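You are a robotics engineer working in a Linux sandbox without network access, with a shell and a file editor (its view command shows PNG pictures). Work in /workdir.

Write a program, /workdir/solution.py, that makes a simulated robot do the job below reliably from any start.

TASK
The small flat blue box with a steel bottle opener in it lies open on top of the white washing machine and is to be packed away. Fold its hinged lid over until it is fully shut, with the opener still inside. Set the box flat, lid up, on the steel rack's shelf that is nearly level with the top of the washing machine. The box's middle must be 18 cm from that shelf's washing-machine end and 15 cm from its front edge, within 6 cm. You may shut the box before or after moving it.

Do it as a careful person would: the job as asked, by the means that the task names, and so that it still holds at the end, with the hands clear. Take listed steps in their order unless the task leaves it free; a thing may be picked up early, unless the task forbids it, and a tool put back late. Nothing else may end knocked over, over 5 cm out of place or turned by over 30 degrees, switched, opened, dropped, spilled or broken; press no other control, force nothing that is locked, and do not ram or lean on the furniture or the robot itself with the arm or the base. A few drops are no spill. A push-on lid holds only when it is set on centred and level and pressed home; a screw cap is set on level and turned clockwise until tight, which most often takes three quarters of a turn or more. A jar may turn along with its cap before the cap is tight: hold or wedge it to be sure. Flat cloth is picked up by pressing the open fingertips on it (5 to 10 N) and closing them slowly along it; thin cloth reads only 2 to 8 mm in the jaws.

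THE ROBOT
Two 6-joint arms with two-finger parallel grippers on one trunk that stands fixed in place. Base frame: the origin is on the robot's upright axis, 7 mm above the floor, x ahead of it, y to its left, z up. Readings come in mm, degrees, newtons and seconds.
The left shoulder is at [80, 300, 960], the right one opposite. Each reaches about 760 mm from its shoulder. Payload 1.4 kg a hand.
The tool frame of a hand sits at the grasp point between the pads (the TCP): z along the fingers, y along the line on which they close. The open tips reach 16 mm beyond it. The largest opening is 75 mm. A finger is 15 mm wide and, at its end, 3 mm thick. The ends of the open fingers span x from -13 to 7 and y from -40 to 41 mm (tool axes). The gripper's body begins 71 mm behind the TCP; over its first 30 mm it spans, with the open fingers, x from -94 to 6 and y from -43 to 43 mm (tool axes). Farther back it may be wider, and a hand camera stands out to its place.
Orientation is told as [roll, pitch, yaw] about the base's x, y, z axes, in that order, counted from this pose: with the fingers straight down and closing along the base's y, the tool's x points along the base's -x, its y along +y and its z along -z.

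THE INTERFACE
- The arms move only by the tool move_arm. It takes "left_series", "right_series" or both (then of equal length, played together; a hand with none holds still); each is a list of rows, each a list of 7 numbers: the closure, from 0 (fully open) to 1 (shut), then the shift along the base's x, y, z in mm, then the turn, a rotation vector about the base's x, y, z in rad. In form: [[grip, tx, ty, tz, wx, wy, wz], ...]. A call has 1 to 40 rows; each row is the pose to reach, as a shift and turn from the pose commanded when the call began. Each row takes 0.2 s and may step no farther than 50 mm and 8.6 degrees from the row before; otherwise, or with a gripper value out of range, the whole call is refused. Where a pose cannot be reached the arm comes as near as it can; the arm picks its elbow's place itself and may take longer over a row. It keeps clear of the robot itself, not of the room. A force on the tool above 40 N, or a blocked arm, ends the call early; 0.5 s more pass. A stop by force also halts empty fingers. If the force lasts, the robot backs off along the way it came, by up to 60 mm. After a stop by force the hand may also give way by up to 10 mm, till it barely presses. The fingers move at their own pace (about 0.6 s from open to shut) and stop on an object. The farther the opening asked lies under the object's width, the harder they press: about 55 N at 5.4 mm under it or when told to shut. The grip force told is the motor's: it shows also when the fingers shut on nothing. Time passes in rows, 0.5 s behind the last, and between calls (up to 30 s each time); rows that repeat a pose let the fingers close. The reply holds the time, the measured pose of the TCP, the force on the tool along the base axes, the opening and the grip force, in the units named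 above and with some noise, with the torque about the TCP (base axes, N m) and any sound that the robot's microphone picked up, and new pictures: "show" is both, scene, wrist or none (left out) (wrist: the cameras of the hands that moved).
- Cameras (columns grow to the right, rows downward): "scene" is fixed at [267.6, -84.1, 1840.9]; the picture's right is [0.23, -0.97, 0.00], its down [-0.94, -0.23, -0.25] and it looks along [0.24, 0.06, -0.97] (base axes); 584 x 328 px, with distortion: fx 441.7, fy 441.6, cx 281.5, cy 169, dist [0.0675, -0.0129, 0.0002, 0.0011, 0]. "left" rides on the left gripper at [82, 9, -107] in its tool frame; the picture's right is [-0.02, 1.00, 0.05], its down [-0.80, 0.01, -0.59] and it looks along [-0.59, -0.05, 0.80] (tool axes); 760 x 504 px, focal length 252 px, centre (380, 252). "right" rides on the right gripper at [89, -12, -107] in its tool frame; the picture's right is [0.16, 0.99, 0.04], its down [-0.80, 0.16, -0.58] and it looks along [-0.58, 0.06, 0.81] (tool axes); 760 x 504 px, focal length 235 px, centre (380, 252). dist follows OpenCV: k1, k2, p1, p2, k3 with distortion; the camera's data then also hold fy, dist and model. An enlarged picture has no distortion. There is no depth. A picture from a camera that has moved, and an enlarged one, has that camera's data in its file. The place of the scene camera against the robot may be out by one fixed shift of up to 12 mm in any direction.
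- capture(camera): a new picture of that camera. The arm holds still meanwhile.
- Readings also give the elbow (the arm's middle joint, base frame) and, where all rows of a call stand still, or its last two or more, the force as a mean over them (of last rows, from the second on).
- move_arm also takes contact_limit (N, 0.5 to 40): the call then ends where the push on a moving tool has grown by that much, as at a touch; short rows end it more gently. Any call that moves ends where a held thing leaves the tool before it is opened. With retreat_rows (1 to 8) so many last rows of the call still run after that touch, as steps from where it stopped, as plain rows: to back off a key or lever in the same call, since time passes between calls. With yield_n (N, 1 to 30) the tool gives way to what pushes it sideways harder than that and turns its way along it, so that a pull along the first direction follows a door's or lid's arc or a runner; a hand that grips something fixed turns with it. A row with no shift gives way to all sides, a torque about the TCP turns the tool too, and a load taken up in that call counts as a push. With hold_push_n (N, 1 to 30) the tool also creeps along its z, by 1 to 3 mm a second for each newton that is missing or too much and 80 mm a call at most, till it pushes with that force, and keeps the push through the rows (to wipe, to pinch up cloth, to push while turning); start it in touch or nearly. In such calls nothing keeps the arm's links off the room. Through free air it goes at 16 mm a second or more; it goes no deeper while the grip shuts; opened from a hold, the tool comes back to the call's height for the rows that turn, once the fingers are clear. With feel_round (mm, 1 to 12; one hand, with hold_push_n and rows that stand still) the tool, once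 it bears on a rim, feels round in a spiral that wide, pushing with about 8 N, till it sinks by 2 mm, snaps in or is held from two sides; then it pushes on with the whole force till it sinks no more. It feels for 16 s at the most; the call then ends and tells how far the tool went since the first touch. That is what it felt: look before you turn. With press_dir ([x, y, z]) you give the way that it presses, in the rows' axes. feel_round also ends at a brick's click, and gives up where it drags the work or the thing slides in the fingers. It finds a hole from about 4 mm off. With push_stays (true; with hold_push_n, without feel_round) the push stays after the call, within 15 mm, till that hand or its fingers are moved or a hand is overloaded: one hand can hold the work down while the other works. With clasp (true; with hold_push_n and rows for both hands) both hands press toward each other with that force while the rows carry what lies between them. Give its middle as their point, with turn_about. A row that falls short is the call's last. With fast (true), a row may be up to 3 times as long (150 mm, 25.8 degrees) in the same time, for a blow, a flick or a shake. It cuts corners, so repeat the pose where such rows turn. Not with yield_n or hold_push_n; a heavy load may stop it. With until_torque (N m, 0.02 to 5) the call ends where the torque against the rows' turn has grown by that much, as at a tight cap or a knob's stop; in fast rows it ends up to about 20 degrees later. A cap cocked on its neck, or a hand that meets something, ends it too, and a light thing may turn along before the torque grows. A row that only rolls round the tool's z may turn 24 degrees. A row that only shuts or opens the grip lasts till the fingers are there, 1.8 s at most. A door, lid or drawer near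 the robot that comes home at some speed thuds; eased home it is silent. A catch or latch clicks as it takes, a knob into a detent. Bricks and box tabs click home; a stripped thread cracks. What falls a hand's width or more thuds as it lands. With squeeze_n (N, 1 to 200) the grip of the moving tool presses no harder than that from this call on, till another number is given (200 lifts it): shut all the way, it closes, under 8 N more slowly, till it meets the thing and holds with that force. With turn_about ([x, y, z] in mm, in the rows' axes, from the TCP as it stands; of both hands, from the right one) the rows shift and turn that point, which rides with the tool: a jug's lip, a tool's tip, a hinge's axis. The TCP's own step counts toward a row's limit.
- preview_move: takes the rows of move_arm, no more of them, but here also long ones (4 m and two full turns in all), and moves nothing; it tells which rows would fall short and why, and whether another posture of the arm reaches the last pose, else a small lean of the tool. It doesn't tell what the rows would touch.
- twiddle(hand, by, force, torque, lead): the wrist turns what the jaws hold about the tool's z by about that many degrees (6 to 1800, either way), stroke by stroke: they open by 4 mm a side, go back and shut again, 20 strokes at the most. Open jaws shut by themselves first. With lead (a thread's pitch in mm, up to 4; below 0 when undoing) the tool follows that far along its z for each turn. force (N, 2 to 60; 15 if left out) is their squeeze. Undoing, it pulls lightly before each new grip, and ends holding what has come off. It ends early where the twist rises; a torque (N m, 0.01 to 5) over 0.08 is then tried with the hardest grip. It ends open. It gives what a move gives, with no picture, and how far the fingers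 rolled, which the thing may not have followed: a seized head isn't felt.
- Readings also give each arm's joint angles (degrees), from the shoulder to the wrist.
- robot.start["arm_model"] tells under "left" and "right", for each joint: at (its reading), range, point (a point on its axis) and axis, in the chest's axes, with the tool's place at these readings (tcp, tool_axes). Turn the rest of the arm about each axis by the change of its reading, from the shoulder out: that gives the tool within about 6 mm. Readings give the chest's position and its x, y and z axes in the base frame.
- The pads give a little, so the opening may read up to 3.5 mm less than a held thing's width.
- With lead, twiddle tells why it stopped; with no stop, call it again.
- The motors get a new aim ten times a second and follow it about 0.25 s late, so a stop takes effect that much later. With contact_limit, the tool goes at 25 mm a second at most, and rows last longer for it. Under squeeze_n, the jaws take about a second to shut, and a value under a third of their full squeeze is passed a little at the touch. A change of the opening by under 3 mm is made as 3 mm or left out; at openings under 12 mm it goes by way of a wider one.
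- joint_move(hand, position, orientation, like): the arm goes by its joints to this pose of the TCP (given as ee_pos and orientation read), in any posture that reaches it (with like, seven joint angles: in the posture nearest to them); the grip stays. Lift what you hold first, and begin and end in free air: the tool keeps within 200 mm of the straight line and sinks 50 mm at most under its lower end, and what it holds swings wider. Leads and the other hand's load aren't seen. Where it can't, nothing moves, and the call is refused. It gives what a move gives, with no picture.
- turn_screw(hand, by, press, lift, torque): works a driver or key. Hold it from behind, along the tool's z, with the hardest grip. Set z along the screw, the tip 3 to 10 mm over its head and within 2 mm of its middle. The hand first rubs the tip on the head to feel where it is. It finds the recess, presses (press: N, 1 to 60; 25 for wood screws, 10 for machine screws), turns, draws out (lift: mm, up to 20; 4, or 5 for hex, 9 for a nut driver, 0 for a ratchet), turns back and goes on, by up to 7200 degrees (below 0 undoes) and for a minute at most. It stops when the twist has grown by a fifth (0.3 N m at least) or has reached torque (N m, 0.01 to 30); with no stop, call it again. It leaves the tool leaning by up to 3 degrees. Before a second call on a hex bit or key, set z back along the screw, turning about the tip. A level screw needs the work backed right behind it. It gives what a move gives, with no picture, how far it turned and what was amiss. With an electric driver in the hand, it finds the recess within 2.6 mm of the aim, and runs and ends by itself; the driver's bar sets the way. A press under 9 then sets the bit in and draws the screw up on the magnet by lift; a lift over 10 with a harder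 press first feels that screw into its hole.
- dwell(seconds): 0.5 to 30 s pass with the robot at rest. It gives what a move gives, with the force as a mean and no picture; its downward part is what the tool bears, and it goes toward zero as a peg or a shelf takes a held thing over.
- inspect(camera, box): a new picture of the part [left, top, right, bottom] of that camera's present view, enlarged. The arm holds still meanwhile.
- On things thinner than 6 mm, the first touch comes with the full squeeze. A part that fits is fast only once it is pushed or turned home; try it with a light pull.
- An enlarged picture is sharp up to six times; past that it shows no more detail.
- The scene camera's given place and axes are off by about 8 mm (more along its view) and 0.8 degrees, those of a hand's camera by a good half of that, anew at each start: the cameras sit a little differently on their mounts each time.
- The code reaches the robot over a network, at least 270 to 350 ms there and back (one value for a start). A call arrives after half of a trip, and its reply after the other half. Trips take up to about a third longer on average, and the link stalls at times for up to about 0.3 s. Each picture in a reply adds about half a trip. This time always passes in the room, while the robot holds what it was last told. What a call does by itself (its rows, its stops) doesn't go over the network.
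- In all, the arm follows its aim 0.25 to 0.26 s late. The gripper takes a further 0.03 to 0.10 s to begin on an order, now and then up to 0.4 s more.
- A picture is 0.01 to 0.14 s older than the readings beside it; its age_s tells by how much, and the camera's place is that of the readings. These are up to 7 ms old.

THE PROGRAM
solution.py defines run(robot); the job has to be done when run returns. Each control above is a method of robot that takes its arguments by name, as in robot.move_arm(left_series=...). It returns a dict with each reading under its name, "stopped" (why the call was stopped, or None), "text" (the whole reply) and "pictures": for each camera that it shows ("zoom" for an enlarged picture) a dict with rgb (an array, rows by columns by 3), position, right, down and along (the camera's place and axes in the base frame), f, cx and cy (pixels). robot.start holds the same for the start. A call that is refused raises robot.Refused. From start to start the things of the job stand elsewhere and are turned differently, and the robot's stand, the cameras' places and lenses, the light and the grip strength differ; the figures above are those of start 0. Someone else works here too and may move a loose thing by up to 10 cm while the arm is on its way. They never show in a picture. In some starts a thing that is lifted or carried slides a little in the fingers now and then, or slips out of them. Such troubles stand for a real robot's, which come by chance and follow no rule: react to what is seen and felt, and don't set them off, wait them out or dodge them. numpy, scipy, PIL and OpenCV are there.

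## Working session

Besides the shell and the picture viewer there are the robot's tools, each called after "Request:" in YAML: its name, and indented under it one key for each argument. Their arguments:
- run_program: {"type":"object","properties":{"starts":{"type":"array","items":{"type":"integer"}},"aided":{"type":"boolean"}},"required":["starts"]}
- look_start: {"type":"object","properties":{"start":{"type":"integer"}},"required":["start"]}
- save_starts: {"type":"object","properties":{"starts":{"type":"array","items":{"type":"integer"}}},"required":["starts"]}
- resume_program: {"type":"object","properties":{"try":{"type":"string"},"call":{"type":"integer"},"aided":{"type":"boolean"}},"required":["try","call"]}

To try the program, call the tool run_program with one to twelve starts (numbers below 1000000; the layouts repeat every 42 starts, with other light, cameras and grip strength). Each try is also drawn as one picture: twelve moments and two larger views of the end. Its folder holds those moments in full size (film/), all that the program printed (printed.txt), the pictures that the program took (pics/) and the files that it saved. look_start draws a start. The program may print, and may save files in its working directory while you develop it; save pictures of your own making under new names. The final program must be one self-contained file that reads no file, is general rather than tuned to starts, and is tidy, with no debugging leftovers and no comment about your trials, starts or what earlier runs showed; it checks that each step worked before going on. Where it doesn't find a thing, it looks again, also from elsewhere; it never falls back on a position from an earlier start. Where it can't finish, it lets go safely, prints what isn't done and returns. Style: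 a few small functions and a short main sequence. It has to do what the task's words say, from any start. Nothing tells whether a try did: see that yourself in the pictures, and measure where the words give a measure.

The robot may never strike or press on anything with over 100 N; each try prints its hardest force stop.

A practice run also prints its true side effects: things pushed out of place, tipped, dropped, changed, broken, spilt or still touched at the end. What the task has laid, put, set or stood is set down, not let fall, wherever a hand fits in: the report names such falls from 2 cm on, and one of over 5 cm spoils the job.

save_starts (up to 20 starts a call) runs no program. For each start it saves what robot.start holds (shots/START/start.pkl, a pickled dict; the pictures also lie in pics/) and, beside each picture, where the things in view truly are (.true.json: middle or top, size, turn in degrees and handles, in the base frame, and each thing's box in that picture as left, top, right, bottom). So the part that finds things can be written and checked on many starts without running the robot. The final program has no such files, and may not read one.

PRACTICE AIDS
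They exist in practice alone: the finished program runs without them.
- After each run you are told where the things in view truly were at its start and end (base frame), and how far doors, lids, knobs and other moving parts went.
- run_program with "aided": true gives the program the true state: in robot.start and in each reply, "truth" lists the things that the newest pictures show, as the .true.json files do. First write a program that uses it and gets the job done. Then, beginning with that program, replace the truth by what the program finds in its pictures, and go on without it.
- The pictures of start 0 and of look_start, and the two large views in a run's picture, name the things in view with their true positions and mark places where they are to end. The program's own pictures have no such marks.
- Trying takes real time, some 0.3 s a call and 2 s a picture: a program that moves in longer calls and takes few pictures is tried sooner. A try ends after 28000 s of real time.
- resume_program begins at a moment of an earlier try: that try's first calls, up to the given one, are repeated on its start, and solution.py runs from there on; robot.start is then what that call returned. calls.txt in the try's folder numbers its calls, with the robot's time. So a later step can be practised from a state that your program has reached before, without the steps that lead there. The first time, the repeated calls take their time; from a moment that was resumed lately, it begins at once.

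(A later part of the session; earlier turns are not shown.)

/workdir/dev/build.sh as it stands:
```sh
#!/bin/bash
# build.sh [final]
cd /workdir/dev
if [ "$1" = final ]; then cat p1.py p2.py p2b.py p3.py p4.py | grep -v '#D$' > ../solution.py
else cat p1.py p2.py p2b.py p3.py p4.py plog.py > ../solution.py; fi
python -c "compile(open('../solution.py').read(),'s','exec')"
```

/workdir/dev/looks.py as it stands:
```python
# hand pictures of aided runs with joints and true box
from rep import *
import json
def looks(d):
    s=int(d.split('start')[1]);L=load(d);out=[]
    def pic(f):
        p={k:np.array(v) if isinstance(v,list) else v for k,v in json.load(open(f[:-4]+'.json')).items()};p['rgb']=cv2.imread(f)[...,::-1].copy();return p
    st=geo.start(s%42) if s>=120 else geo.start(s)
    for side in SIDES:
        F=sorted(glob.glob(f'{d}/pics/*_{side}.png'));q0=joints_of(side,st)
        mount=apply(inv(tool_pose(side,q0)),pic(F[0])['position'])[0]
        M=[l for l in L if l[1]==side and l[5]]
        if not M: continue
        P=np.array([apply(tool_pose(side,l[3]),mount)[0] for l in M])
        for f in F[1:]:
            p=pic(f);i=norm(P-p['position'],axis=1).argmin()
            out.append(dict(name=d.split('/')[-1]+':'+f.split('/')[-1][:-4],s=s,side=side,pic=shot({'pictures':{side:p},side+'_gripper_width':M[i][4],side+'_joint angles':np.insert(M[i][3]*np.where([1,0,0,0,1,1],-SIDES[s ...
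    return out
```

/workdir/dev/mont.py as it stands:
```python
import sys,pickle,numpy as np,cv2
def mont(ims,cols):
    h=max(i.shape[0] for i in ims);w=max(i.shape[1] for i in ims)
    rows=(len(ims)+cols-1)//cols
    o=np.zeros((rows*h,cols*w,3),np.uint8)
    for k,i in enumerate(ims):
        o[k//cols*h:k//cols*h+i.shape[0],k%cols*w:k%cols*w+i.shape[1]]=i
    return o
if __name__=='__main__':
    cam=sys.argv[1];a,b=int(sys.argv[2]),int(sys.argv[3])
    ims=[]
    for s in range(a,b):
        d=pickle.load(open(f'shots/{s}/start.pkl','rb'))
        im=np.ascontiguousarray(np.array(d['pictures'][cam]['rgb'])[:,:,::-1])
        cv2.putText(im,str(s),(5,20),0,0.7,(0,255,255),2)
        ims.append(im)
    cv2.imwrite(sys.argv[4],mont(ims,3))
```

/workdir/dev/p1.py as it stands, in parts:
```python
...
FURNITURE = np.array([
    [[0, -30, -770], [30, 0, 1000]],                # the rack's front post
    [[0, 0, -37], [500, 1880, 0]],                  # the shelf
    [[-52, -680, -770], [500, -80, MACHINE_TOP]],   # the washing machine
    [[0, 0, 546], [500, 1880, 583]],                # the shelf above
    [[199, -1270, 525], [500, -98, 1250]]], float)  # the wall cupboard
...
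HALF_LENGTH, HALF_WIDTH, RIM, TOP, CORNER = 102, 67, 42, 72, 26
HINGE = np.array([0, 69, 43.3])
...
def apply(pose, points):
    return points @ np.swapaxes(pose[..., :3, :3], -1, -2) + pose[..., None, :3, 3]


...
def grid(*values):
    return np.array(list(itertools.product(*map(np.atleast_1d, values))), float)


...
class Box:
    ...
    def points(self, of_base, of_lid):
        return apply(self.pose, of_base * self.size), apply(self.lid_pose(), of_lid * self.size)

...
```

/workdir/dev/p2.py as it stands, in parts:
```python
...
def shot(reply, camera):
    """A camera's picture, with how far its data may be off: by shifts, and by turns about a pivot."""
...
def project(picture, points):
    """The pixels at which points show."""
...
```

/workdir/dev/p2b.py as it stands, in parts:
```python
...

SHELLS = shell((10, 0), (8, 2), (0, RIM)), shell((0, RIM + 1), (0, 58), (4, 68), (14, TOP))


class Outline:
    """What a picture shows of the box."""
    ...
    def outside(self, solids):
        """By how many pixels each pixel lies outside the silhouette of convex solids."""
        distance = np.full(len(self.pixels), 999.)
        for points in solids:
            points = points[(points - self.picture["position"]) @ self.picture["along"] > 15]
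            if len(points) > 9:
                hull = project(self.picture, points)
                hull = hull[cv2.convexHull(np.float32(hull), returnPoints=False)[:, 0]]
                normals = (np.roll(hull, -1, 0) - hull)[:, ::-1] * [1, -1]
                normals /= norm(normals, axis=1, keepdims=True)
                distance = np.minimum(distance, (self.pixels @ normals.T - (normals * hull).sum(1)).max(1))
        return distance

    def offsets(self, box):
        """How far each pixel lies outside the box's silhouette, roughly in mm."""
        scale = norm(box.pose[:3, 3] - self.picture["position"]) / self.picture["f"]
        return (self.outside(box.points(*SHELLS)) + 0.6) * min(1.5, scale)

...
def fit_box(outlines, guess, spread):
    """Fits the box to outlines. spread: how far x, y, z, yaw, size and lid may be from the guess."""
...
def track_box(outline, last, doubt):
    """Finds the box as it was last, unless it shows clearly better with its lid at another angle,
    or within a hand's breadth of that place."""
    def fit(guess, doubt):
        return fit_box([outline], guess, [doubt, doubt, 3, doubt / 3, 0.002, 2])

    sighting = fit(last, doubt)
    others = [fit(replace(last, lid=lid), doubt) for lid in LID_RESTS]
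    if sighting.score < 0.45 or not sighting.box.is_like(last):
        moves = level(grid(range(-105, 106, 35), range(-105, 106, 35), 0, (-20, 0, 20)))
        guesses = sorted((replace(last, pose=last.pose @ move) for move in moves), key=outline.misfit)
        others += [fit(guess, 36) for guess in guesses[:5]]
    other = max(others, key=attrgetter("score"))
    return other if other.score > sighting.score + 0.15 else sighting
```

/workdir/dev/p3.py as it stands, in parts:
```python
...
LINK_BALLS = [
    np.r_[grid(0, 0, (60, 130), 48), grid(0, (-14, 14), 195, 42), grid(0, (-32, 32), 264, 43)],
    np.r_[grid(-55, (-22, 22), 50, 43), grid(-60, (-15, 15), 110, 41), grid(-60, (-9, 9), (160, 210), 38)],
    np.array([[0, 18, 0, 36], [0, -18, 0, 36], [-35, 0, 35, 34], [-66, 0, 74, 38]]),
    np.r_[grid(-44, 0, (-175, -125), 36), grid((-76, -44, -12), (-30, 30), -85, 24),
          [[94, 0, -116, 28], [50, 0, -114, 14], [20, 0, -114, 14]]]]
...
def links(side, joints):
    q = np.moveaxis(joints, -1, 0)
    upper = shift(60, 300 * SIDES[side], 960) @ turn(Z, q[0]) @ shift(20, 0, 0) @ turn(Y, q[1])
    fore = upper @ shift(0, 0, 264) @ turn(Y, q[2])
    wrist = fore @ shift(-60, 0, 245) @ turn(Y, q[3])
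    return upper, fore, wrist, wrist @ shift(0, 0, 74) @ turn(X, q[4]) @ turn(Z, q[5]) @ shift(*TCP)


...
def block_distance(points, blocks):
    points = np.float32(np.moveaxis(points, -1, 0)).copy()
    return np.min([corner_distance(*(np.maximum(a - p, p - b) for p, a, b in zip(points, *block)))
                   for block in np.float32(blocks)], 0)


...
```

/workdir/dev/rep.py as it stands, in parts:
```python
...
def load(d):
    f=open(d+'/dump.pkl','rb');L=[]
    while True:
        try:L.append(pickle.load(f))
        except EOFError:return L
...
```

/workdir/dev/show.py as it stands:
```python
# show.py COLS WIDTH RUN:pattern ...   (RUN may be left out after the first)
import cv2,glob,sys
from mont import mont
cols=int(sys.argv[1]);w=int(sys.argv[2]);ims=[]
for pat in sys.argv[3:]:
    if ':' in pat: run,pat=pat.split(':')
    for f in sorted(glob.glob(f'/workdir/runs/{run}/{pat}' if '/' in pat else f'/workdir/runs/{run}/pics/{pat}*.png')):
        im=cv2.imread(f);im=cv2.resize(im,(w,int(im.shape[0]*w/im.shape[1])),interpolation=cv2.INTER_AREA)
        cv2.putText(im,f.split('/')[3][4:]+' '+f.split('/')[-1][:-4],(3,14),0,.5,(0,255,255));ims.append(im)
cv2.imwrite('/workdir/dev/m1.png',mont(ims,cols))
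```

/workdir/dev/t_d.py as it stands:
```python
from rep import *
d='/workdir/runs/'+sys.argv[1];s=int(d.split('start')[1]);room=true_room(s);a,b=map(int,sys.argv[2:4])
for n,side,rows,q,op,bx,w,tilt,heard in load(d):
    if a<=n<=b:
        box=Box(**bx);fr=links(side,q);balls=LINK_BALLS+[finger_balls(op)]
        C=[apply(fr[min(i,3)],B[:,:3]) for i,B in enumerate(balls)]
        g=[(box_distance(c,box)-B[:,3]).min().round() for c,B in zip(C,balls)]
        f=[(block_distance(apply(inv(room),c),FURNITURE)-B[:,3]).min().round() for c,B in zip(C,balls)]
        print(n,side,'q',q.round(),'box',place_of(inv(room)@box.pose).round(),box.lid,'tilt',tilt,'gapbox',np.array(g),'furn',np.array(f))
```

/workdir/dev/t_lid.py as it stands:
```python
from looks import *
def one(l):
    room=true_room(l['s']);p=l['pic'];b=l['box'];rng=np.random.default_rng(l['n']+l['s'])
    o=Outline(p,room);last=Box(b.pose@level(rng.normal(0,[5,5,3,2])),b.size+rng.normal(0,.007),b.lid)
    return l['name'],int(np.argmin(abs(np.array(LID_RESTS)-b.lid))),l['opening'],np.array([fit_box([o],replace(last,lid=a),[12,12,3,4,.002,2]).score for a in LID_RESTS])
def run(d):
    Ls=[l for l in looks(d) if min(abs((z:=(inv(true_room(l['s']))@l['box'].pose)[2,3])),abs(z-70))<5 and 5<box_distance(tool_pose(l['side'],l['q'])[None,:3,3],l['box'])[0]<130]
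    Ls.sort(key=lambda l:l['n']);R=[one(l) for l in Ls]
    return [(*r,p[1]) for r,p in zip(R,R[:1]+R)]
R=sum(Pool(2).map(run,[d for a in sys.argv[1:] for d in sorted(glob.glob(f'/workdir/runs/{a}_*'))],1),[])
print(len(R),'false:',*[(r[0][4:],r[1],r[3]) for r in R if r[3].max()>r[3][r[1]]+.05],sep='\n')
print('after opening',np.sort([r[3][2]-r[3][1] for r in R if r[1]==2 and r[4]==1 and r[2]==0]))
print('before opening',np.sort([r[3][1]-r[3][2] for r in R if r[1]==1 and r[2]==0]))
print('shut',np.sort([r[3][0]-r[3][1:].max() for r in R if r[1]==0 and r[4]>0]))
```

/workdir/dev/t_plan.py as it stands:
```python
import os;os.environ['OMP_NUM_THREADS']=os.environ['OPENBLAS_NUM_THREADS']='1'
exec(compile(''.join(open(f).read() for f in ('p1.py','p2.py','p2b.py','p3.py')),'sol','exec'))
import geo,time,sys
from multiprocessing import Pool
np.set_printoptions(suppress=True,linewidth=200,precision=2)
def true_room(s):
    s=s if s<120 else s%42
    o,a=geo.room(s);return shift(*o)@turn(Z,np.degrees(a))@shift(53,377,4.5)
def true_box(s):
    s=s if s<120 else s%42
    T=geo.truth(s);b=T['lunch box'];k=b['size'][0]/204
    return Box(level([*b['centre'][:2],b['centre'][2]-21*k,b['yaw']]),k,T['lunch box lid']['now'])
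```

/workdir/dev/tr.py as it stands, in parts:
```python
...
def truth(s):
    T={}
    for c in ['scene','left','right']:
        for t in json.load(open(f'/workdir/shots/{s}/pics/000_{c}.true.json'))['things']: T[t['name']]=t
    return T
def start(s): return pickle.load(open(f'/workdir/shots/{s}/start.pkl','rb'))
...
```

View /workdir/dev/m1.png

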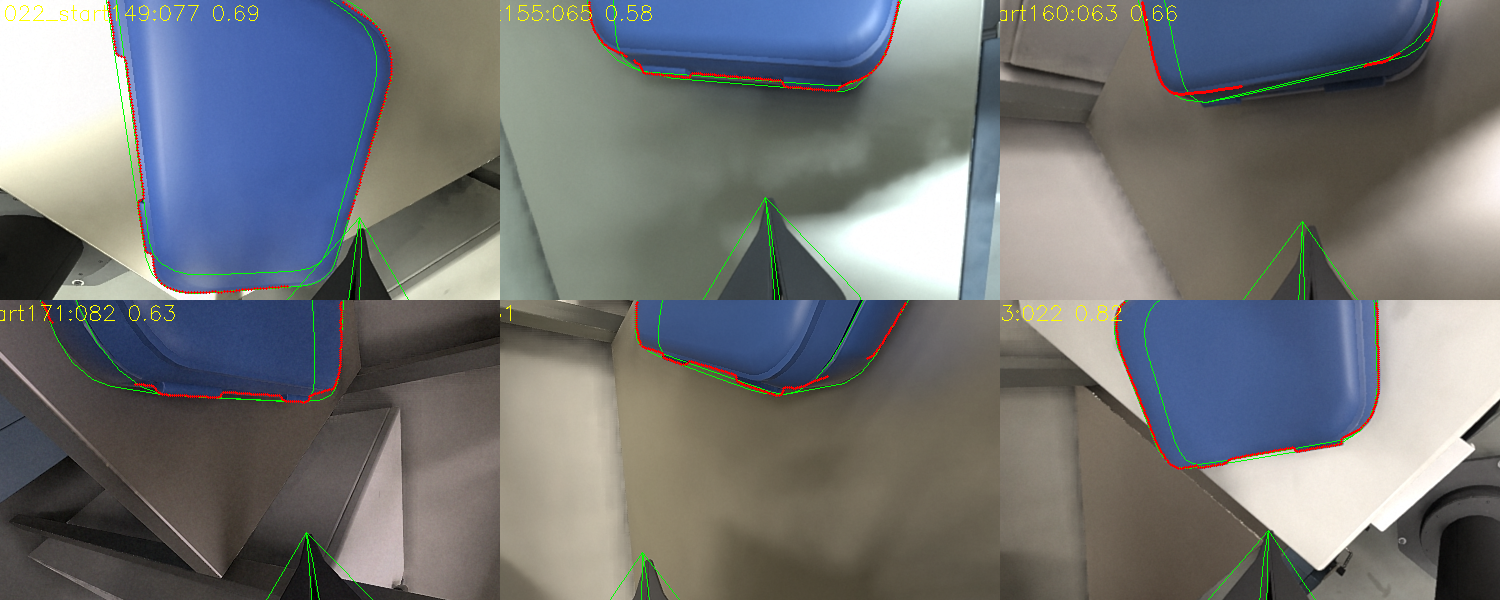

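```bash
cd /workdir/dev && python - <<'E'
s=open('p2b.py').read()
s=s.replace('''(4, 68), (14, TOP))
''','''(4, 68), (14, TOP))
KNUCKLES = HINGE + [grid((38 * s, 56 * s, 74 * s), (-4, 4), (-3, 3)) for s in (-1, 1)]
''')
s=s.replace("        return (self.outside(box.points(*SHELLS)) + 0.6) * min(1.5, scale)","""        solids = *box.points(*SHELLS), *apply(box.pose, KNUCKLES * box.size)
        return (self.outside(solids) + 0.6) * min(1.5, scale)""")
open('p2b.py','w').write(s)
E
cat > t_kn.py <<'E'
from looks import *
import t_plan
Ls=[l for a in ('022','028') for d in sorted(glob.glob(f'/workdir/runs/{a}_*')) for l in looks(d) if l['box'].lid<5][::2]
O=[Outline(l['pic'],true_room(l['s'])) for l in Ls];print(len(O))
def f(p):
    a,b,r,h=p;t_plan.KNUCKLES=HINGE+[grid((a*s,56*s,b*s),(-4,r),(-h,h)) for s in (-1,1)]
    S=[fit_box([o],l['box'],[12,12,3,4,.002,2]) for o,l in zip(O,Ls)]
    return p,np.mean([s.score for s in S]).round(3),np.mean([abs(o.offsets(replace(s.box,pose=s.error@s.box.pose))).clip(0,3).mean() for o,s in zip(O,S)]).round(3)
for r in Pool(2).map(f,[(38,74,4,3),(34,74,4,3),(42,74,4,3),(38,70,4,3),(38,78,4,3),(38,74,3,3),(38,74,5,3),(38,74,4,2),(38,74,4,4)]): print(*r)
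E
python t_kn.py; python t_lid.py 022 023 028 029
```

```text
33
(38, 74, 4, 3) 0.802 1.002
(34, 74, 4, 3) 0.8 0.998
(42, 74, 4, 3) 0.782 1.05
(38, 70, 4, 3) 0.791 1.031
(38, 78, 4, 3) 0.804 0.997
(38, 74, 3, 3) 0.821 0.948
(38, 74, 5, 3) 0.775 1.061
(38, 74, 4, 2) 0.804 1.002
(38, 74, 4, 4) 0.8 1.009
281
false:
('start156:019_right', 1, array([0.21, 0.36, 0.94]))
('start160:063_left', 0, array([0.58, 0.49, 0.68]))
('start174:097_left', 0, array([0.61, 0.69, 0.48]))
after opening [-0.03  0.06  0.09  0.17  0.26  0.31  0.32  0.34  0.38  0.39  0.45  0.7   0.8 ]
before opening [-0.57  0.11  0.16  0.17  0.19  0.2   0.23  0.24  0.25  0.29  0.3   0.32  0.35  0.38  0.39  0.42  0.45  0.45  0.48  0.56  0.57  0.57  0.7   0.72  0.73  0.74  0.75  0.77  0.78  0.78  0.79  0.79  0.83
  0.88]
shut [-0.1  -0.07  0.    0.02  0.09  0.11  0.12  0.12  0.15  0.17  0.18  0.19  0.24  0.26  0.26  0.29  0.32  0.35  0.36  0.36  0.36  0.38  0.38  0.39  0.42  0.45  0.48  0.51  0.56  0.58]
```

```bash
cd /workdir/dev && sed -i 's/grid((38 \* s, 56 \* s, 74 \* s), (-4, 4), (-3, 3))/grid((36 * s, 76 * s), (-3, 3), (-3, 3))/; s/if len(points) > 9:/if len(points) > 7:/; s/sighting.score + 0.15 else/sighting.score + 0.12 else/' p2b.py && grep -n "KNUCKLES\|len(points)\|+ 0.12" p2b.py; grep -n "def log_step" plog.py; ./build.sh
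```

```text
34:KNUCKLES = HINGE + [grid((36 * s, 76 * s), (-3, 3), (-3, 3)) for s in (-1, 1)]
63:            if len(points) > 7:
74:        solids = *box.points(*SHELLS), *apply(box.pose, KNUCKLES * box.size)
147:    return other if other.score > sighting.score + 0.12 else sighting
46:def log_step(job, step): return step
```

Request:
run_program:
  starts: [179,180,182,184,161,167,209,195]
  aided: true

```text
start 179: the program ran to its end; ended at 355 s after 105 calls; force stops 0; side effects: none; picture: runs/030_start179/film.png
truly, at the start (base frame, mm): lunch box middle [569.0, -259.0, 875.0], turned -151.0 degrees; lunch box lid middle [605.0, -325.0, 977.0], turned to 75.1 degrees (shut 0.0, open 105.0); washing machine program dial middle [406.0, -340.0, 779.0], turned to 0.0 degrees (shut 0.0, open 315.0); washing machine power button middle [407.0, -495.0, 763.0], slid to -0.0 (shut 0.0, open 2.0); bottle opener middle [554.0, -233.0, 859.0], turned -151.0 degrees; washing machine soap drawer middle [505.0, -164.0, 772.0], slid to 0.0 (shut 0.0, open 200.0); washing machine start button middle [402.0, -600.0, 763.0], slid to -0.0 (shut 0.0, open 2.0); glasses case middle [616.0, -522.0, 871.0], turned -53.0 degrees; blue hot box upper catch middle [377.0, 189.0, 517.0], turned to -0.0 degrees (shut 0.0, open 90.0)
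truly, at the end (base frame, mm): lunch box middle [617.0, 169.0, 805.0], turned -24.0 degrees; lunch box lid middle [616.0, 167.0, 851.0], turned to -0.0 degrees (shut 0.0, open 105.0); washing machine power button middle [407.0, -495.0, 763.0], slid to -0.0 (shut 0.0, open 2.0); washing machine start button middle [402.0, -600.0, 763.0], slid to -0.0 (shut 0.0, open 2.0)
truly, parts that move: lunch box lid turns from 0 (shut) to 105 (open) degrees: 75.1 at the start, -0 to 105 on the way, -0 at the end; washing machine program dial turns from 0 (shut) to 315 (open) degrees: 0 at the start, 0 to 0 on the way, 0 at the end; washing machine power button slides from 0 (shut) to 2 (open) mm: -0 at the start, -0 to -0 on the way, -0 at the end; washing machine soap drawer slides from 0 (shut) to 200 (open) mm: 0 at the start, 0 to 0 on the way, 0 at the end; washing machine start button slides from 0 (shut) to 2 (open) mm: -0 at the start, -0 to -0 on the way, -0 at the end; blue hot box upper catch turns from 0 (shut) to 90 (open) degrees: -0 at the start, -0 to -0 on the way, -0 at the end; tumble dryer water tank slides from 0 (shut) to 200 (open) mm: 0 at the start, 0 to 0 on the way, 0 at the end; washing machine door turns from 0 (shut) to 130 (open) degrees: 0 at the start, 0 to 0 on the way, 0 at the end
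The box is packed away.

start 180: the program ran to its end; ended at 350 s after 86 calls; force stops 0; side effects: pressed on hire rack with the arm or base; picture: runs/030_start180/film.png
truly, at the start (base frame, mm): lunch box middle [573.0, 222.0, 865.0], turned -109.0 degrees; lunch box lid middle [643.0, 198.0, 965.0], turned to 75.0 degrees (shut 0.0, open 105.0); bottle opener middle [545.0, 231.0, 850.0], turned -109.0 degrees; washing machine soap drawer middle [453.0, 158.0, 764.0], slid to 0.0 (shut 0.0, open 200.0); washing machine program dial middle [523.0, -32.0, 770.0], turned to 0.0 degrees (shut 0.0, open 315.0); washing machine start button middle [719.0, -203.0, 754.0], slid to -0.0 (shut 0.0, open 2.0)
truly, at the end (base frame, mm): lunch box middle [278.0, 482.0, 795.0], turned -92.0 degrees; lunch box lid middle [389.0, 477.0, 883.0], turned to 105.0 degrees (shut 0.0, open 105.0); bottle opener middle [252.0, 474.0, 780.0], turned -113.0 degrees
truly, parts that move: lunch box lid turns from 0 (shut) to 105 (open) degrees: 75 at the start, 75 to 105 on the way, 105 at the end; washing machine soap drawer slides from 0 (shut) to 200 (open) mm: 0 at the start, 0 to 0 on the way, 0 at the end; washing machine program dial turns from 0 (shut) to 315 (open) degrees: 0 at the start, 0 to 0 on the way, 0 at the end; washing machine start button slides from 0 (shut) to 2 (open) mm: -0 at the start, -0 to -0 on the way, -0 at the end; blue hot box upper catch turns from 0 (shut) to 90 (open) degrees: -0 at the start, -0 to -0 on the way, -0 at the end
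Looking again: the left arm touches something.
Looking again: the left arm stopped short (stopped in row 16 (left hand): the arm was blocked (forearm on something outside); the commanded pose is now the measured one).
Looking again: the left arm stopped short (stopped in row 17 (left hand): the arm was blocked (forearm on something outside); the commanded pose is now the measured one).
Looking again: the left arm stopped short (stopped in row 17 (left hand): the arm was blocked (forearm on something outside); the commanded pose is now the measured one).

start 182: the program ran to its end; ended at 331 s after 93 calls; force stops 0; side effects: none; picture: runs/030_start182/film.png
truly, at the start (base frame, mm): lunch box middle [497.0, 12.0, 868.0], turned 157.0 degrees; lunch box lid middle [469.0, -53.0, 971.0], turned to 71.2 degrees (shut 0.0, open 105.0); glasses case middle [576.0, -329.0, 866.0], turned -56.0 degrees; washing machine program dial middle [269.0, -138.0, 773.0], turned to 0.0 degrees (shut 0.0, open 315.0); washing machine soap drawer middle [351.0, 47.0, 766.0], slid to 0.0 (shut 0.0, open 200.0); bottle opener middle [508.0, 40.0, 852.0], turned 157.0 degrees; tumble dryer water tank middle [358.0, -610.0, 765.0], slid to 0.0 (shut 0.0, open 200.0)
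truly, at the end (base frame, mm): lunch box middle [427.0, 409.0, 798.0], turned -13.0 degrees; lunch box lid middle [426.0, 406.0, 845.0], turned to -0.0 degrees (shut 0.0, open 105.0); tumble dryer water tank middle [358.0, -610.0, 765.0], slid to 0.0 (shut 0.0, open 200.0); tumble dryer program dial middle [285.0, -798.0, 773.0], turned to 0.0 degrees (shut 0.0, open 315.0)
truly, parts that move: lunch box lid turns from 0 (shut) to 105 (open) degrees: 71.2 at the start, -0 to 105 on the way, -0 at the end; washing machine program dial turns from 0 (shut) to 315 (open) degrees: 0 at the start, 0 to 0 on the way, 0 at the end; washing machine soap drawer slides from 0 (shut) to 200 (open) mm: 0 at the start, 0 to 0 on the way, 0 at the end; tumble dryer water tank slides from 0 (shut) to 200 (open) mm: 0 at the start, 0 to 0 on the way, 0 at the end; tumble dryer program dial turns from 0 (shut) to 315 (open) degrees: 0 at the start, 0 to 0 on the way, 0 at the end; washing machine start button slides from 0 (shut) to 2 (open) mm: -0 at the start, -0 to -0 on the way, -0 at the end; washing machine power button slides from 0 (shut) to 2 (open) mm: -0 at the start, -0 to -0 on the way, -0 at the end; blue hot box upper catch turns from 0 (shut) to 90 (open) degrees: -0 at the start, -0 to -0 on the way, -0 at the end
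Looking again: the box doesn't look as it should.
The box is packed away.

start 184: the program ran to its end; ended at 297 s after 86 calls; force stops 0; side effects: none; picture: runs/030_start184/film.png
truly, at the start (base frame, mm): lunch box middle [609.0, 152.0, 865.0], turned 11.0 degrees; lunch box lid middle [596.0, 217.0, 958.0], turned to 72.4 degrees (shut 0.0, open 105.0); washing machine soap drawer middle [499.0, 156.0, 764.0], slid to 0.0 (shut 0.0, open 200.0); washing machine program dial middle [544.0, -42.0, 771.0], turned to 0.0 degrees (shut 0.0, open 315.0); washing machine start button middle [716.0, -237.0, 755.0], slid to -0.0 (shut 0.0, open 2.0); bottle opener middle [615.0, 123.0, 850.0], turned 11.0 degrees
truly, at the end (base frame, mm): lunch box middle [382.0, 495.0, 795.0], turned 41.0 degrees; lunch box lid middle [383.0, 493.0, 837.0], turned to -0.0 degrees (shut 0.0, open 105.0); bottle opener middle [405.0, 470.0, 780.0], turned 41.0 degrees
truly, parts that move: lunch box lid turns from 0 (shut) to 105 (open) degrees: 72.4 at the start, -0 to 105 on the way, -0 at the end; washing machine soap drawer slides from 0 (shut) to 200 (open) mm: 0 at the start, 0 to 0 on the way, 0 at the end; washing machine program dial turns from 0 (shut) to 315 (open) degrees: 0 at the start, 0 to 0 on the way, 0 at the end; washing machine start button slides from 0 (shut) to 2 (open) mm: -0 at the start, -0 to -0 on the way, -0 at the end; washing machine power button slides from 0 (shut) to 2 (open) mm: -0 at the start, -0 to -0 on the way, -0 at the end
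The box is packed away.

start 161: the program ran to its end; ended at 255 s after 62 calls; force stops 0; side effects: none; picture: runs/030_start161/film.png
truly, at the start (base frame, mm): lunch box middle [697.0, -193.0, 867.0], turned 128.0 degrees; hire rack lower shelf top [882.0, 957.0, 776.0], turned -94.0 degrees; lunch box lid middle [640.0, -238.0, 966.0], turned to 75.0 degrees (shut 0.0, open 105.0); washing machine program dial middle [485.0, -336.0, 773.0], turned to 0.0 degrees (shut 0.0, open 315.0); washing machine power button middle [483.0, -491.0, 757.0], slid to -0.0 (shut 0.0, open 2.0); washing machine soap drawer middle [588.0, -161.0, 766.0], slid to 0.0 (shut 0.0, open 200.0); washing machine start button middle [477.0, -596.0, 757.0], slid to -0.0 (shut 0.0, open 2.0); bottle opener middle [721.0, -175.0, 852.0], turned 128.0 degrees; blue hot box upper catch middle [466.0, 194.0, 511.0], turned to -0.0 degrees (shut 0.0, open 90.0)
truly, at the end (base frame, mm): lunch box middle [720.0, 190.0, 797.0], turned 153.0 degrees; lunch box lid middle [721.0, 192.0, 842.0], turned to -0.0 degrees (shut 0.0, open 105.0)
truly, parts that move: lunch box lid turns from 0 (shut) to 105 (open) degrees: 75 at the start, -0 to 105 on the way, -0 at the end; washing machine program dial turns from 0 (shut) to 315 (open) degrees: 0 at the start, 0 to 0 on the way, 0 at the end; washing machine power button slides from 0 (shut) to 2 (open) mm: -0 at the start, -0 to -0 on the way, -0 at the end; washing machine soap drawer slides from 0 (shut) to 200 (open) mm: 0 at the start, 0 to 0 on the way, 0 at the end; washing machine start button slides from 0 (shut) to 2 (open) mm: -0 at the start, -0 to -0 on the way, -0 at the end; blue hot box upper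 catch turns from 0 (shut) to 90 (open) degrees: -0 at the start, -0 to -0 on the way, -0 at the end; tumble dryer water tank slides from 0 (shut) to 200 (open) mm: 0 at the start, 0 to 0 on the way, 0 at the end
The box is packed away.

start 167: the program ran to its end; ended at 409 s after 123 calls; force stops 0; side effects: none; picture: runs/030_start167/film.png
truly, at the start (base frame, mm): lunch box middle [519.0, 237.0, 860.0], turned 132.0 degrees; lunch box lid middle [468.0, 191.0, 953.0], turned to 75.0 degrees (shut 0.0, open 105.0); washing machine soap drawer middle [450.0, 260.0, 760.0], slid to 0.0 (shut 0.0, open 200.0); bottle opener middle [541.0, 258.0, 846.0], turned 132.0 degrees; washing machine program dial middle [529.0, 74.0, 767.0], turned to 0.0 degrees (shut 0.0, open 315.0); washing machine power button middle [653.0, -20.0, 751.0], slid to -0.0 (shut 0.0, open 2.0)
truly, at the end (base frame, mm): lunch box middle [232.0, 583.0, 790.0], turned 16.0 degrees; lunch box lid middle [232.0, 580.0, 833.0], turned to -0.0 degrees (shut 0.0, open 105.0); bottle opener middle [251.0, 564.0, 776.0], turned 21.0 degrees
truly, parts that move: lunch box lid turns from 0 (shut) to 105 (open) degrees: 75 at the start, -0 to 105 on the way, -0 at the end; washing machine soap drawer slides from 0 (shut) to 200 (open) mm: 0 at the start, 0 to 0 on the way, 0 at the end; washing machine program dial turns from 0 (shut) to 315 (open) degrees: 0 at the start, 0 to 0 on the way, 0 at the end; washing machine power button slides from 0 (shut) to 2 (open) mm: -0 at the start, -0 to -0 on the way, -0 at the end; washing machine start button slides from 0 (shut) to 2 (open) mm: -0 at the start, -0 to -0 on the way, -0 at the end; washing machine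 door turns from 0 (shut) to 130 (open) degrees: 0 at the start, 0 to 0 on the way, 0 at the end; blue hot box upper catch turns from 0 (shut) to 90 (open) degrees: -0 at the start, -0 to -0 on the way, -0 at the end
The box is packed away.

start 209: the program ran to its end; ended at 399 s after 126 calls; force stops 0; side effects: none; picture: runs/030_start209/film.png
truly, at the start (base frame, mm): lunch box middle [519.0, 237.0, 860.0], turned 132.0 degrees; lunch box lid middle [468.0, 191.0, 953.0], turned to 75.0 degrees (shut 0.0, open 105.0); washing machine soap drawer middle [450.0, 260.0, 760.0], slid to 0.0 (shut 0.0, open 200.0); bottle opener middle [541.0, 258.0, 846.0], turned 132.0 degrees; washing machine program dial middle [529.0, 74.0, 767.0], turned to 0.0 degrees (shut 0.0, open 315.0); washing machine power button middle [653.0, -20.0, 751.0], slid to -0.0 (shut 0.0, open 2.0)
truly, at the end (base frame, mm): lunch box middle [255.0, 586.0, 790.0], turned 14.0 degrees; lunch box lid middle [256.0, 583.0, 833.0], turned to -0.0 degrees (shut 0.0, open 105.0); bottle opener middle [272.0, 560.0, 776.0], turned 17.0 degrees
truly, parts that move: lunch box lid turns from 0 (shut) to 105 (open) degrees: 75 at the start, -0 to 105 on the way, -0 at the end; washing machine soap drawer slides from 0 (shut) to 200 (open) mm: 0 at the start, 0 to 0 on the way, 0 at the end; washing machine program dial turns from 0 (shut) to 315 (open) degrees: 0 at the start, 0 to 0 on the way, 0 at the end; washing machine power button slides from 0 (shut) to 2 (open) mm: -0 at the start, -0 to -0 on the way, -0 at the end; washing machine start button slides from 0 (shut) to 2 (open) mm: -0 at the start, -0 to -0 on the way, -0 at the end; blue hot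 box upper catch turns from 0 (shut) to 90 (open) degrees: -0 at the start, -0 to -0 on the way, -0 at the end
The box is packed away.

start 195: the program ran to its end; ended at 249 s after 63 calls; force stops 0; side effects: none; picture: runs/030_start195/film.png
truly, at the start (base frame, mm): lunch box middle [581.0, -119.0, 865.0], turned 116.0 degrees; lunch box lid middle [510.0, -152.0, 970.0], turned to 75.1 degrees (shut 0.0, open 105.0); washing machine program dial middle [452.0, -303.0, 768.0], turned to 0.0 degrees (shut 0.0, open 315.0); washing machine power button middle [478.0, -456.0, 752.0], slid to -0.0 (shut 0.0, open 2.0); washing machine soap drawer middle [523.0, -114.0, 761.0], slid to 0.0 (shut 0.0, open 200.0); bottle opener middle [607.0, -105.0, 848.0], turned 116.0 degrees; washing machine start button middle [489.0, -561.0, 752.0], slid to -0.0 (shut 0.0, open 2.0); blue hot box upper catch middle [341.0, 215.0, 507.0], turned to -0.0 degrees (shut 0.0, open 90.0)
truly, at the end (base frame, mm): lunch box middle [611.0, 250.0, 795.0], turned 140.0 degrees; lunch box lid middle [613.0, 252.0, 843.0], turned to -0.0 degrees (shut 0.0, open 105.0)
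truly, parts that move: lunch box lid turns from 0 (shut) to 105 (open) degrees: 75.1 at the start, -0 to 105 on the way, -0 at the end; washing machine program dial turns from 0 (shut) to 315 (open) degrees: 0 at the start, 0 to 0 on the way, 0 at the end; washing machine power button slides from 0 (shut) to 2 (open) mm: -0 at the start, -0 to -0 on the way, -0 at the end; washing machine soap drawer slides from 0 (shut) to 200 (open) mm: 0 at the start, 0 to 0 on the way, 0 at the end; washing machine start button slides from 0 (shut) to 2 (open) mm: -0 at the start, -0 to -0 on the way, -0 at the end; blue hot box upper catch turns from 0 (shut) to 90 (open) degrees: -0 at the start, -0 to -0 on the way, -0 at the end; tumble dryer water tank slides from 0 (shut) to 200 (open) mm: 0 at the start, 0 to 0 on the way, 0 at the end
The box is packed away.
```

```bash
cd /workdir/dev; python rep.py 030 | grep -v tilt; grep -v '^  ' ../runs/030_start180/log.txt | ./lg | grep -E "LEG|STEP|SETB|^[5-9][0-9] " | cut -c1-110; grep -E "leant" ../runs/030_start180/log.txt | cut -c1-12 | tr '\n' ' '; python t_d.py 030_start180 52 72 | sed 's/ tilt . gapbox\[.*\] furn/ furn/; s/box.*gapbox/gapbox/'; python show.py 2 600 030_start180:./film.png >/dev/null; ls ../runs/030_start180/film
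```

```text
161 roomerr [-3.8 -4.5 -1.5  0.5] end [138. 163.  -2. 157.] -0.0 legs ['llid'] min match 0.62
167 roomerr [-1.8  2.4  1.6 -0.3] end [135. 178.  -2. -34.] -0.0 legs ['llid', 'lwall', 'lwall', 'llid'] min match 0.44
179 roomerr [-2.3 -6.3 -6.2 -0.3] end [125. 141.  -1. -21.] -0.0 legs ['rwall', 'rwall', 'llid'] min match 0.49
180 roomerr [-4.6 -5.1 -0.4  0.6] end [ 146.  152.   -1. -139.] 105.0 legs ['rwall', 'lwall'] min match 0.71
182 roomerr [ 0.8 -2.2 -4.1  0.1] end [124. 160.  -1. -16.] -0.0 legs ['rlid', 'lwall'] min match 0.33
184 roomerr [-1.4  0.3 -1.9 -0.6] end [154. 140.  -1.   1.] -0.0 legs ['lwall', 'llid'] min match 0.63
195 roomerr [-0.7 -5.8  0.4 -0.6] end [156. 155.  -0. 134.] -0.0 legs ['llid'] min match 0.51
209 roomerr [27.3  5.2  0.2 -0.4] end [152. 163.  -2. -36.] -0.0 legs ['llid', 'lwall', 'lwall', 'llid'] min match 0.57
STEP find_box
STEP move_box
STEP move_box
LEG right wall [55 -64 28] 7.68 [120 -150 70 -150] q [47 70 28 37 -10 -20 ]
STEP move_box
LEG left wall [-99 -25 28] 3.23 [162 138 0 -135] q [16 13 124 3 24 16]
52 lifted ERR [8 -8 2 11 ] 0 t 0 [-2 -0 -1]
54 over ERR [11 -4 10 6] 0 t 1 [-0 1 -3]
55 down ERR [14 -3 0 4] 0 t 0 [-5 1 3]
59 close [157 141 -0 -137 ] size 1.028 lid 105 match 0.91 stray 0.00 ERR [8 -4 0 2] 0 t 0
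STEP fold_lid
63 close [143 142 -0 -137] size 1.028 lid 106 match 0.79 stray 0.00 ERR [-1 -14 0 2] 0 t 0
SETBACK the left arm touches something
STEP find_box
68 scene lead 0.37 [147 155 0 -139] size 1.041 lid 105 match 0.84 stray 0.00 ERR [-8 -2 1 0] -0 t 0
70 afar lead 0.30 [151 159 -1 -139] size 1.042 lid 105 match 0.76 stray 0.00 ERR [-8 3 -0 0] 0 t 0
STEP fold_lid
SETBACK the left arm stopped short (stopped in row 16 (left hand): the arm was blocked (forearm on something o
STEP find_box
75 scene lead 0.39 [147 155 0 -139] size 1.040 lid 105 match 0.82 stray 0.00 ERR [-8 -2 1 -0 ] -0 t 0
77 afar lead 0.32 [151 158 -1 -139] size 1.040 lid 105 match 0.76 stray 0.00 ERR [-8 3 -0 -0] 0 t 0
STEP fold_lid
SETBACK the left arm stopped short (stopped in row 17 (left hand): the arm was blocked (forearm on something o
STEP find_box
82 scene lead 0.37 [147 155 0 -139] size 1.040 lid 105 match 0.83 stray 0.00 ERR [-8 -2 1 0] -0 t 0
84 afar lead 0.35 [151 158 -1 -139] size 1.041 lid 105 match 0.79 stray 0.00 ERR [-8 2 -0 0 ] 0 t 0
STEP fold_lid
SETBACK the left arm stopped short (stopped in row 17 (left hand): the arm was blocked (forearm on something o
  64 t245 l    71 t277 l    72 t282 l    78 t310 l    79 t316 l    85 t344 l    86 t350 l  53 left q [ 70.  19. 121.  30.  41.  59.] gapbox [170. 199. 137.  43.  -8.] furn [ 71.  70. 189.  60.  63.]
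55 left q [ 69.  24. 124.  20.  41.  56.] gapbox [197. 199. 135.  40.  -8.] furn [ 76.  88. 157.  26.  30.]
56 left q [ 69.  23. 124.  20.  41.  56.] gapbox [197. 199. 136.  40.  -8.] furn [ 76.  88. 158.  27.  30.]
57 left q [ 69.  23. 124.  20.  41.  56.] gapbox [197. 199. 136.  40.  -7.] furn [ 76.  88. 158.  27.  27.]
58 left q [ 79.  16. 119.  42.  42.  69.] gapbox [206. 266. 194. 107.  45.] furn [ 71.  61. 199.  80.  78.]
60 left q [ 77.  19. 108.  41.  37.  62.] gapbox [203. 268. 234. 126.  73.] furn [ 72.  56. 178. 107. 102.]
61 left q [ 77.  20. 108.  40.  37.  62.] gapbox [203. 268. 235. 126.  84.] furn [ 72.  56. 177. 108. 103.]
62 left q [18. 41. 54. 83.  0. -7.] gapbox [175. 213. 185.  75.  41.] furn [ 22.  20.  83.  72. 121.]
64 left q [ 17.  40.  71.  71.  -1. -10.] gapbox [177. 165. 133.  17.  16.] furn [ 22.  16. 138.  55.  79.]
65 left q [54. 32. 78. 52. -2. -6.] gapbox [186. 202. 170.  67.  80.] furn [ 94.  59. 129. 191. 138.]
66 left q [100.  -9. 120.  60.  -0.  -0.] gapbox [219. 387. 338. 245. 229.] furn [116.  62.  93. 157. 171.]
69 left q [ 17. -42. 116.  78. -12.  39.] gapbox [224. 403. 305. 244. 223.] furn [202.  79.  34.  72.  96.]
71 left q [ 30.   9. 104.  66. -16.  38.] gapbox [203. 217. 119.  51.  52.] furn [ 78.  26. 103. 126. 164.]
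72 left q [ 18. -40. 119.  74. -12.  39.] gapbox [224. 383. 282. 221. 205.] furn [200.  70.  40.  65.  93.]
00_0s.png
01_46s.png
02_62s.png
03_95s.png
04_118s.png
05_138s.png
06_174s.png
07_197s.png
08_234s.png
09_277s.png
10_310s.png
11_350s.png
```

```bash
cd /workdir/dev && grep -E "^  (62|64|65|71|72|78|79) " ../runs/030_start180/log.txt | cut -c1-330; cat > t_near.py <<'E'
from rep import *
d='/workdir/runs/'+sys.argv[1];s=int(d.split('start')[1]);room=true_room(s);L=load(d)
def near(side,q):
    fr=links(side,q);o=''
    for i in (0,1):
        B=LINK_BALLS[i];c=apply(inv(room)@fr[i],B[:,:3]);g=block_distance(c,FURNITURE)-B[:,3];k=g.argmin()
        P=apply(inv(fr[i])@room,grid((0,30),(-30,0),c[k,2]));j=norm(P-B[k,:3],axis=1).argmin()
        o+=f' | {g[k]:.0f} room {c[k].round()} post in link {P[j].round()}'
    return str(q.round()[:4])+o
for n,side,rows,q,op,bx,w,tilt,heard in L:
    if str(n) in sys.argv[2:]:
        print('call',n)
        for r in rows[::4]: print('  ',near(side,r))
        print('end',near(side,q))
E
python t_near.py 030_start180 64 71; python show.py 2 700 030_start180:film/09* film/10*
```

```text
  62 t241 l n29 lag [0.8 2.4 4.2] dq [ 0.4 -1.1  0.7 -0.9  0.3  0.5] F [-1. -0.  1.] w 0.0   
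  64 t245 l n13 lag [-1.3  3.4 -2.4] dq [ 0.6  0.5 -0.2  0.2  0.4  0.5] F [5. 3. 1.] w 0.0   ['the left forearm leant on something, up to 5 N']
  65 t251 l n22 lag [ 0.1 -1.1  0.3] dq [-0.  -0.1 -0.   0.2  0.2 -0.1] F [-2. -3. -1.] w 0.0   
  71 t277 l n31 lag [-165.5   20.7    5.6] dq [  7.1 -34.8  52.3 -18.6 -15.5  10.3] F [3. 2. 3.] w 0.0  stopped in row 16 (left hand): the arm was blocked (forearm on something outside); the commanded pose is now t ['the left forearm leant on something, up to 69 N', 'hardest press of base, trunk or arm so far: 45 N']
  72 t282 l n23 lag [-0.3  1.5 -2.8] dq [ 0.4  0.1  0.6 -0.4 -0.2  0.1] F [ 0.  1. -2.] w 0.0   ['the left forearm leant on something, up to 6 N', 'hardest press of base, trunk or arm so far: 45 N']
  78 t310 l n32 lag [-171.9   29.6    5.3] dq [  9.5 -31.3  48.6 -15.  -15.3   9.5] F [2. 1. 0.] w 0.0  stopped in row 17 (left hand): the arm was blocked (forearm on something outside); the commanded pose is now t ['the left forearm leant on something, up to 204 N', 'hardest press of base, trunk or arm so far: 195 N']
  79 t316 l n25 lag [ 0.6  0.6 -2.2] dq [ 0.1  0.2  0.4 -0.3  0.1  0.5] F [-2.  1. -2.] w 0.0   ['the left forearm leant on something, up to 19 N', 'hardest press of base, trunk or arm so far: 195 N']
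call 64
   [18. 42. 54. 84.] | 19 room [ 21.  62. 380.] post in link [ 28. -82. 290.] | 19 room [ 75.  44. 429.] post in link [-53. -82.  33.]
   [17. 41. 59. 80.] | 20 room [ 17.  63. 383.] post in link [ 32. -80. 292.] | 17 room [ 74.  42. 428.] post in link [-52. -80.  34.]
   [16. 40. 68. 74.] | 21 room [ 11.  64. 388.] post in link [ 18. -93. 279.] | 14 room [ 71.  40. 426.] post in link [-50. -77.  36.]
   [16. 39. 71. 71.] | 22 room [  8.  65. 390.] post in link [ 20. -92. 281.] | 13 room [ 70.  39. 424.] post in link [-50. -76.  37.]
end [17. 40. 71. 71.] | 22 room [ 11.  65. 389.] post in link [ 18. -94. 279.] | 16 room [ 73.  41. 422.] post in link [-49. -79.  34.]
call 71
   [ 17. -42. 116.  78.] | 202 room [-153.  198.  230.] post in link [172. -95. -95.] | 79 room [-106.  182.  496.] post in link [-10. -95. 386.]
   [ 19. -37. 121.  72.] | 198 room [-150.  196.  233.] post in link [ 179. -101.  -76.] | 64 room [-76. 166. 479.] post in link [ -44. -101.  355.]
   [ 24. -22. 123.  65.] | 183 room [-194.  247.  431.] post in link [ 255. -121.  163.] | 60 room [ -2. 142. 448.] post in link [ -71. -121.  266.]
   [ 30.   2. 112.  66.] | 95 room [-98. 210. 449.] post in link [ 155. -140.  269.] | 33 room [-36. 180. 479.] post in link [ -91. -140.  130.]
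   [30. 18. 87. 68.] | 70 room [-29. 190. 436.] post in link [  78. -141.  289.] | 26 room [ 15. 120. 477.] post in link [ -60. -141.   70.]
   [26. 29. 68. 66.] | 64 room [-10. 106. 417.] post in link [  42. -128.  287.] | 37 room [ 45.  96. 466.] post in link [ -57. -117.   70.]
   [24. 40. 54. 76.] | 40 room [ 27.  83. 387.] post in link [  27. -107.  287.] | 44 room [ 81.  71. 438.] post in link [ -54. -107.   32.]
   [23. 43. 52. 84.] | 34 room [ 35.  77. 377.] post in link [  19. -105.  282.] | 44 room [ 89.  64. 428.] post in link [ -52. -105.   22.]
end [ 30.   9. 104.  66.] | 78 room [-68. 201. 446.] post in link [ 122. -141.  283.] | 26 room [ -7. 172. 478.] post in link [ -77. -141.  102.]
```

View /workdir/dev/m1.png

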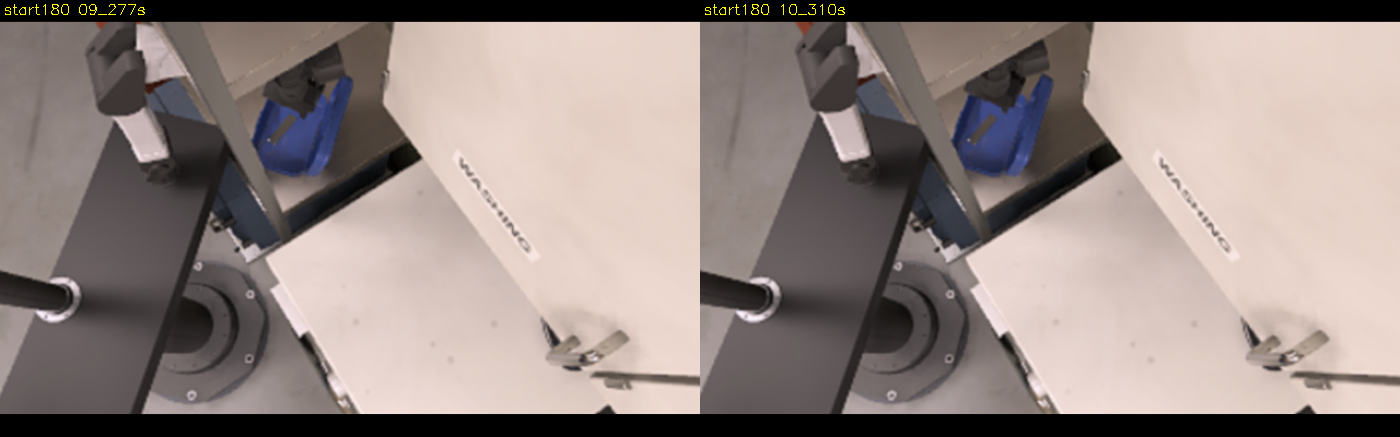

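```bash
cd /workdir/dev && cat > t_up.py <<'E'
from rep import *
from mont import mont
room=true_room(180)
for n,side,rows,q,*_ in load('/workdir/runs/030_start180'):
    if n in (71,78,85):
        F=links(side,q)[1];P=apply(inv(F)@room,grid(0,range(0,400,5),546));print(n,q.round(),*P[[abs(P[:,1]-y).argmin() for y in (-40,0,40)]].round())
print([t for s in range(42) for t in geo.truth(s).values() if 'shelf' in t['name']][:1])
R={r[0]:r for r in pickle.load(open('R.pkl','rb'))};ims=[]
for s in (167,16,73,78):
    p=shot(geo.start(s),'scene');_,room,err=R[s][6];im=cv2.resize(p['rgb'][...,::-1],None,fx=3,fy=3,interpolation=cv2.INTER_CUBIC)
    for z,c in ((583,(0,255,0)),(546,(0,0,255)),(0,(0,255,0)),(-37,(0,0,255))):
        for u in project(p,apply(err@room,np.r_[grid(0,range(0,900,25),z),grid(range(0,500,25),0,z)])): cv2.circle(im,tuple((u*3+1).astype(int)),1,c,-1)
    ims.append(im[:600,:750])
cv2.imwrite('m1.png',mont(ims,2))
E
python t_up.py
```

```text
71 [ 30.   9. 104.  66. -16.  38.] [-128.  -40.   47.] [-124.   -2.   37.] [-119.   41.   25.]
78 [ 32.  12. 100.  70. -15.  37.] [-124.  -41.   30.] [-119.    2.   19.] [-115.   41.   10.]
85 [ 33.  12. 102.  69. -16.  38.] [-124.  -42.   31.] [-120.    2.   21.] [-116.   41.   12.]
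[{'name': 'hire rack lower shelf', 'top': [768.0, 877.0, 780.0], 'size': [1840.0, 460.0], 'yaw': -95.0}]
```

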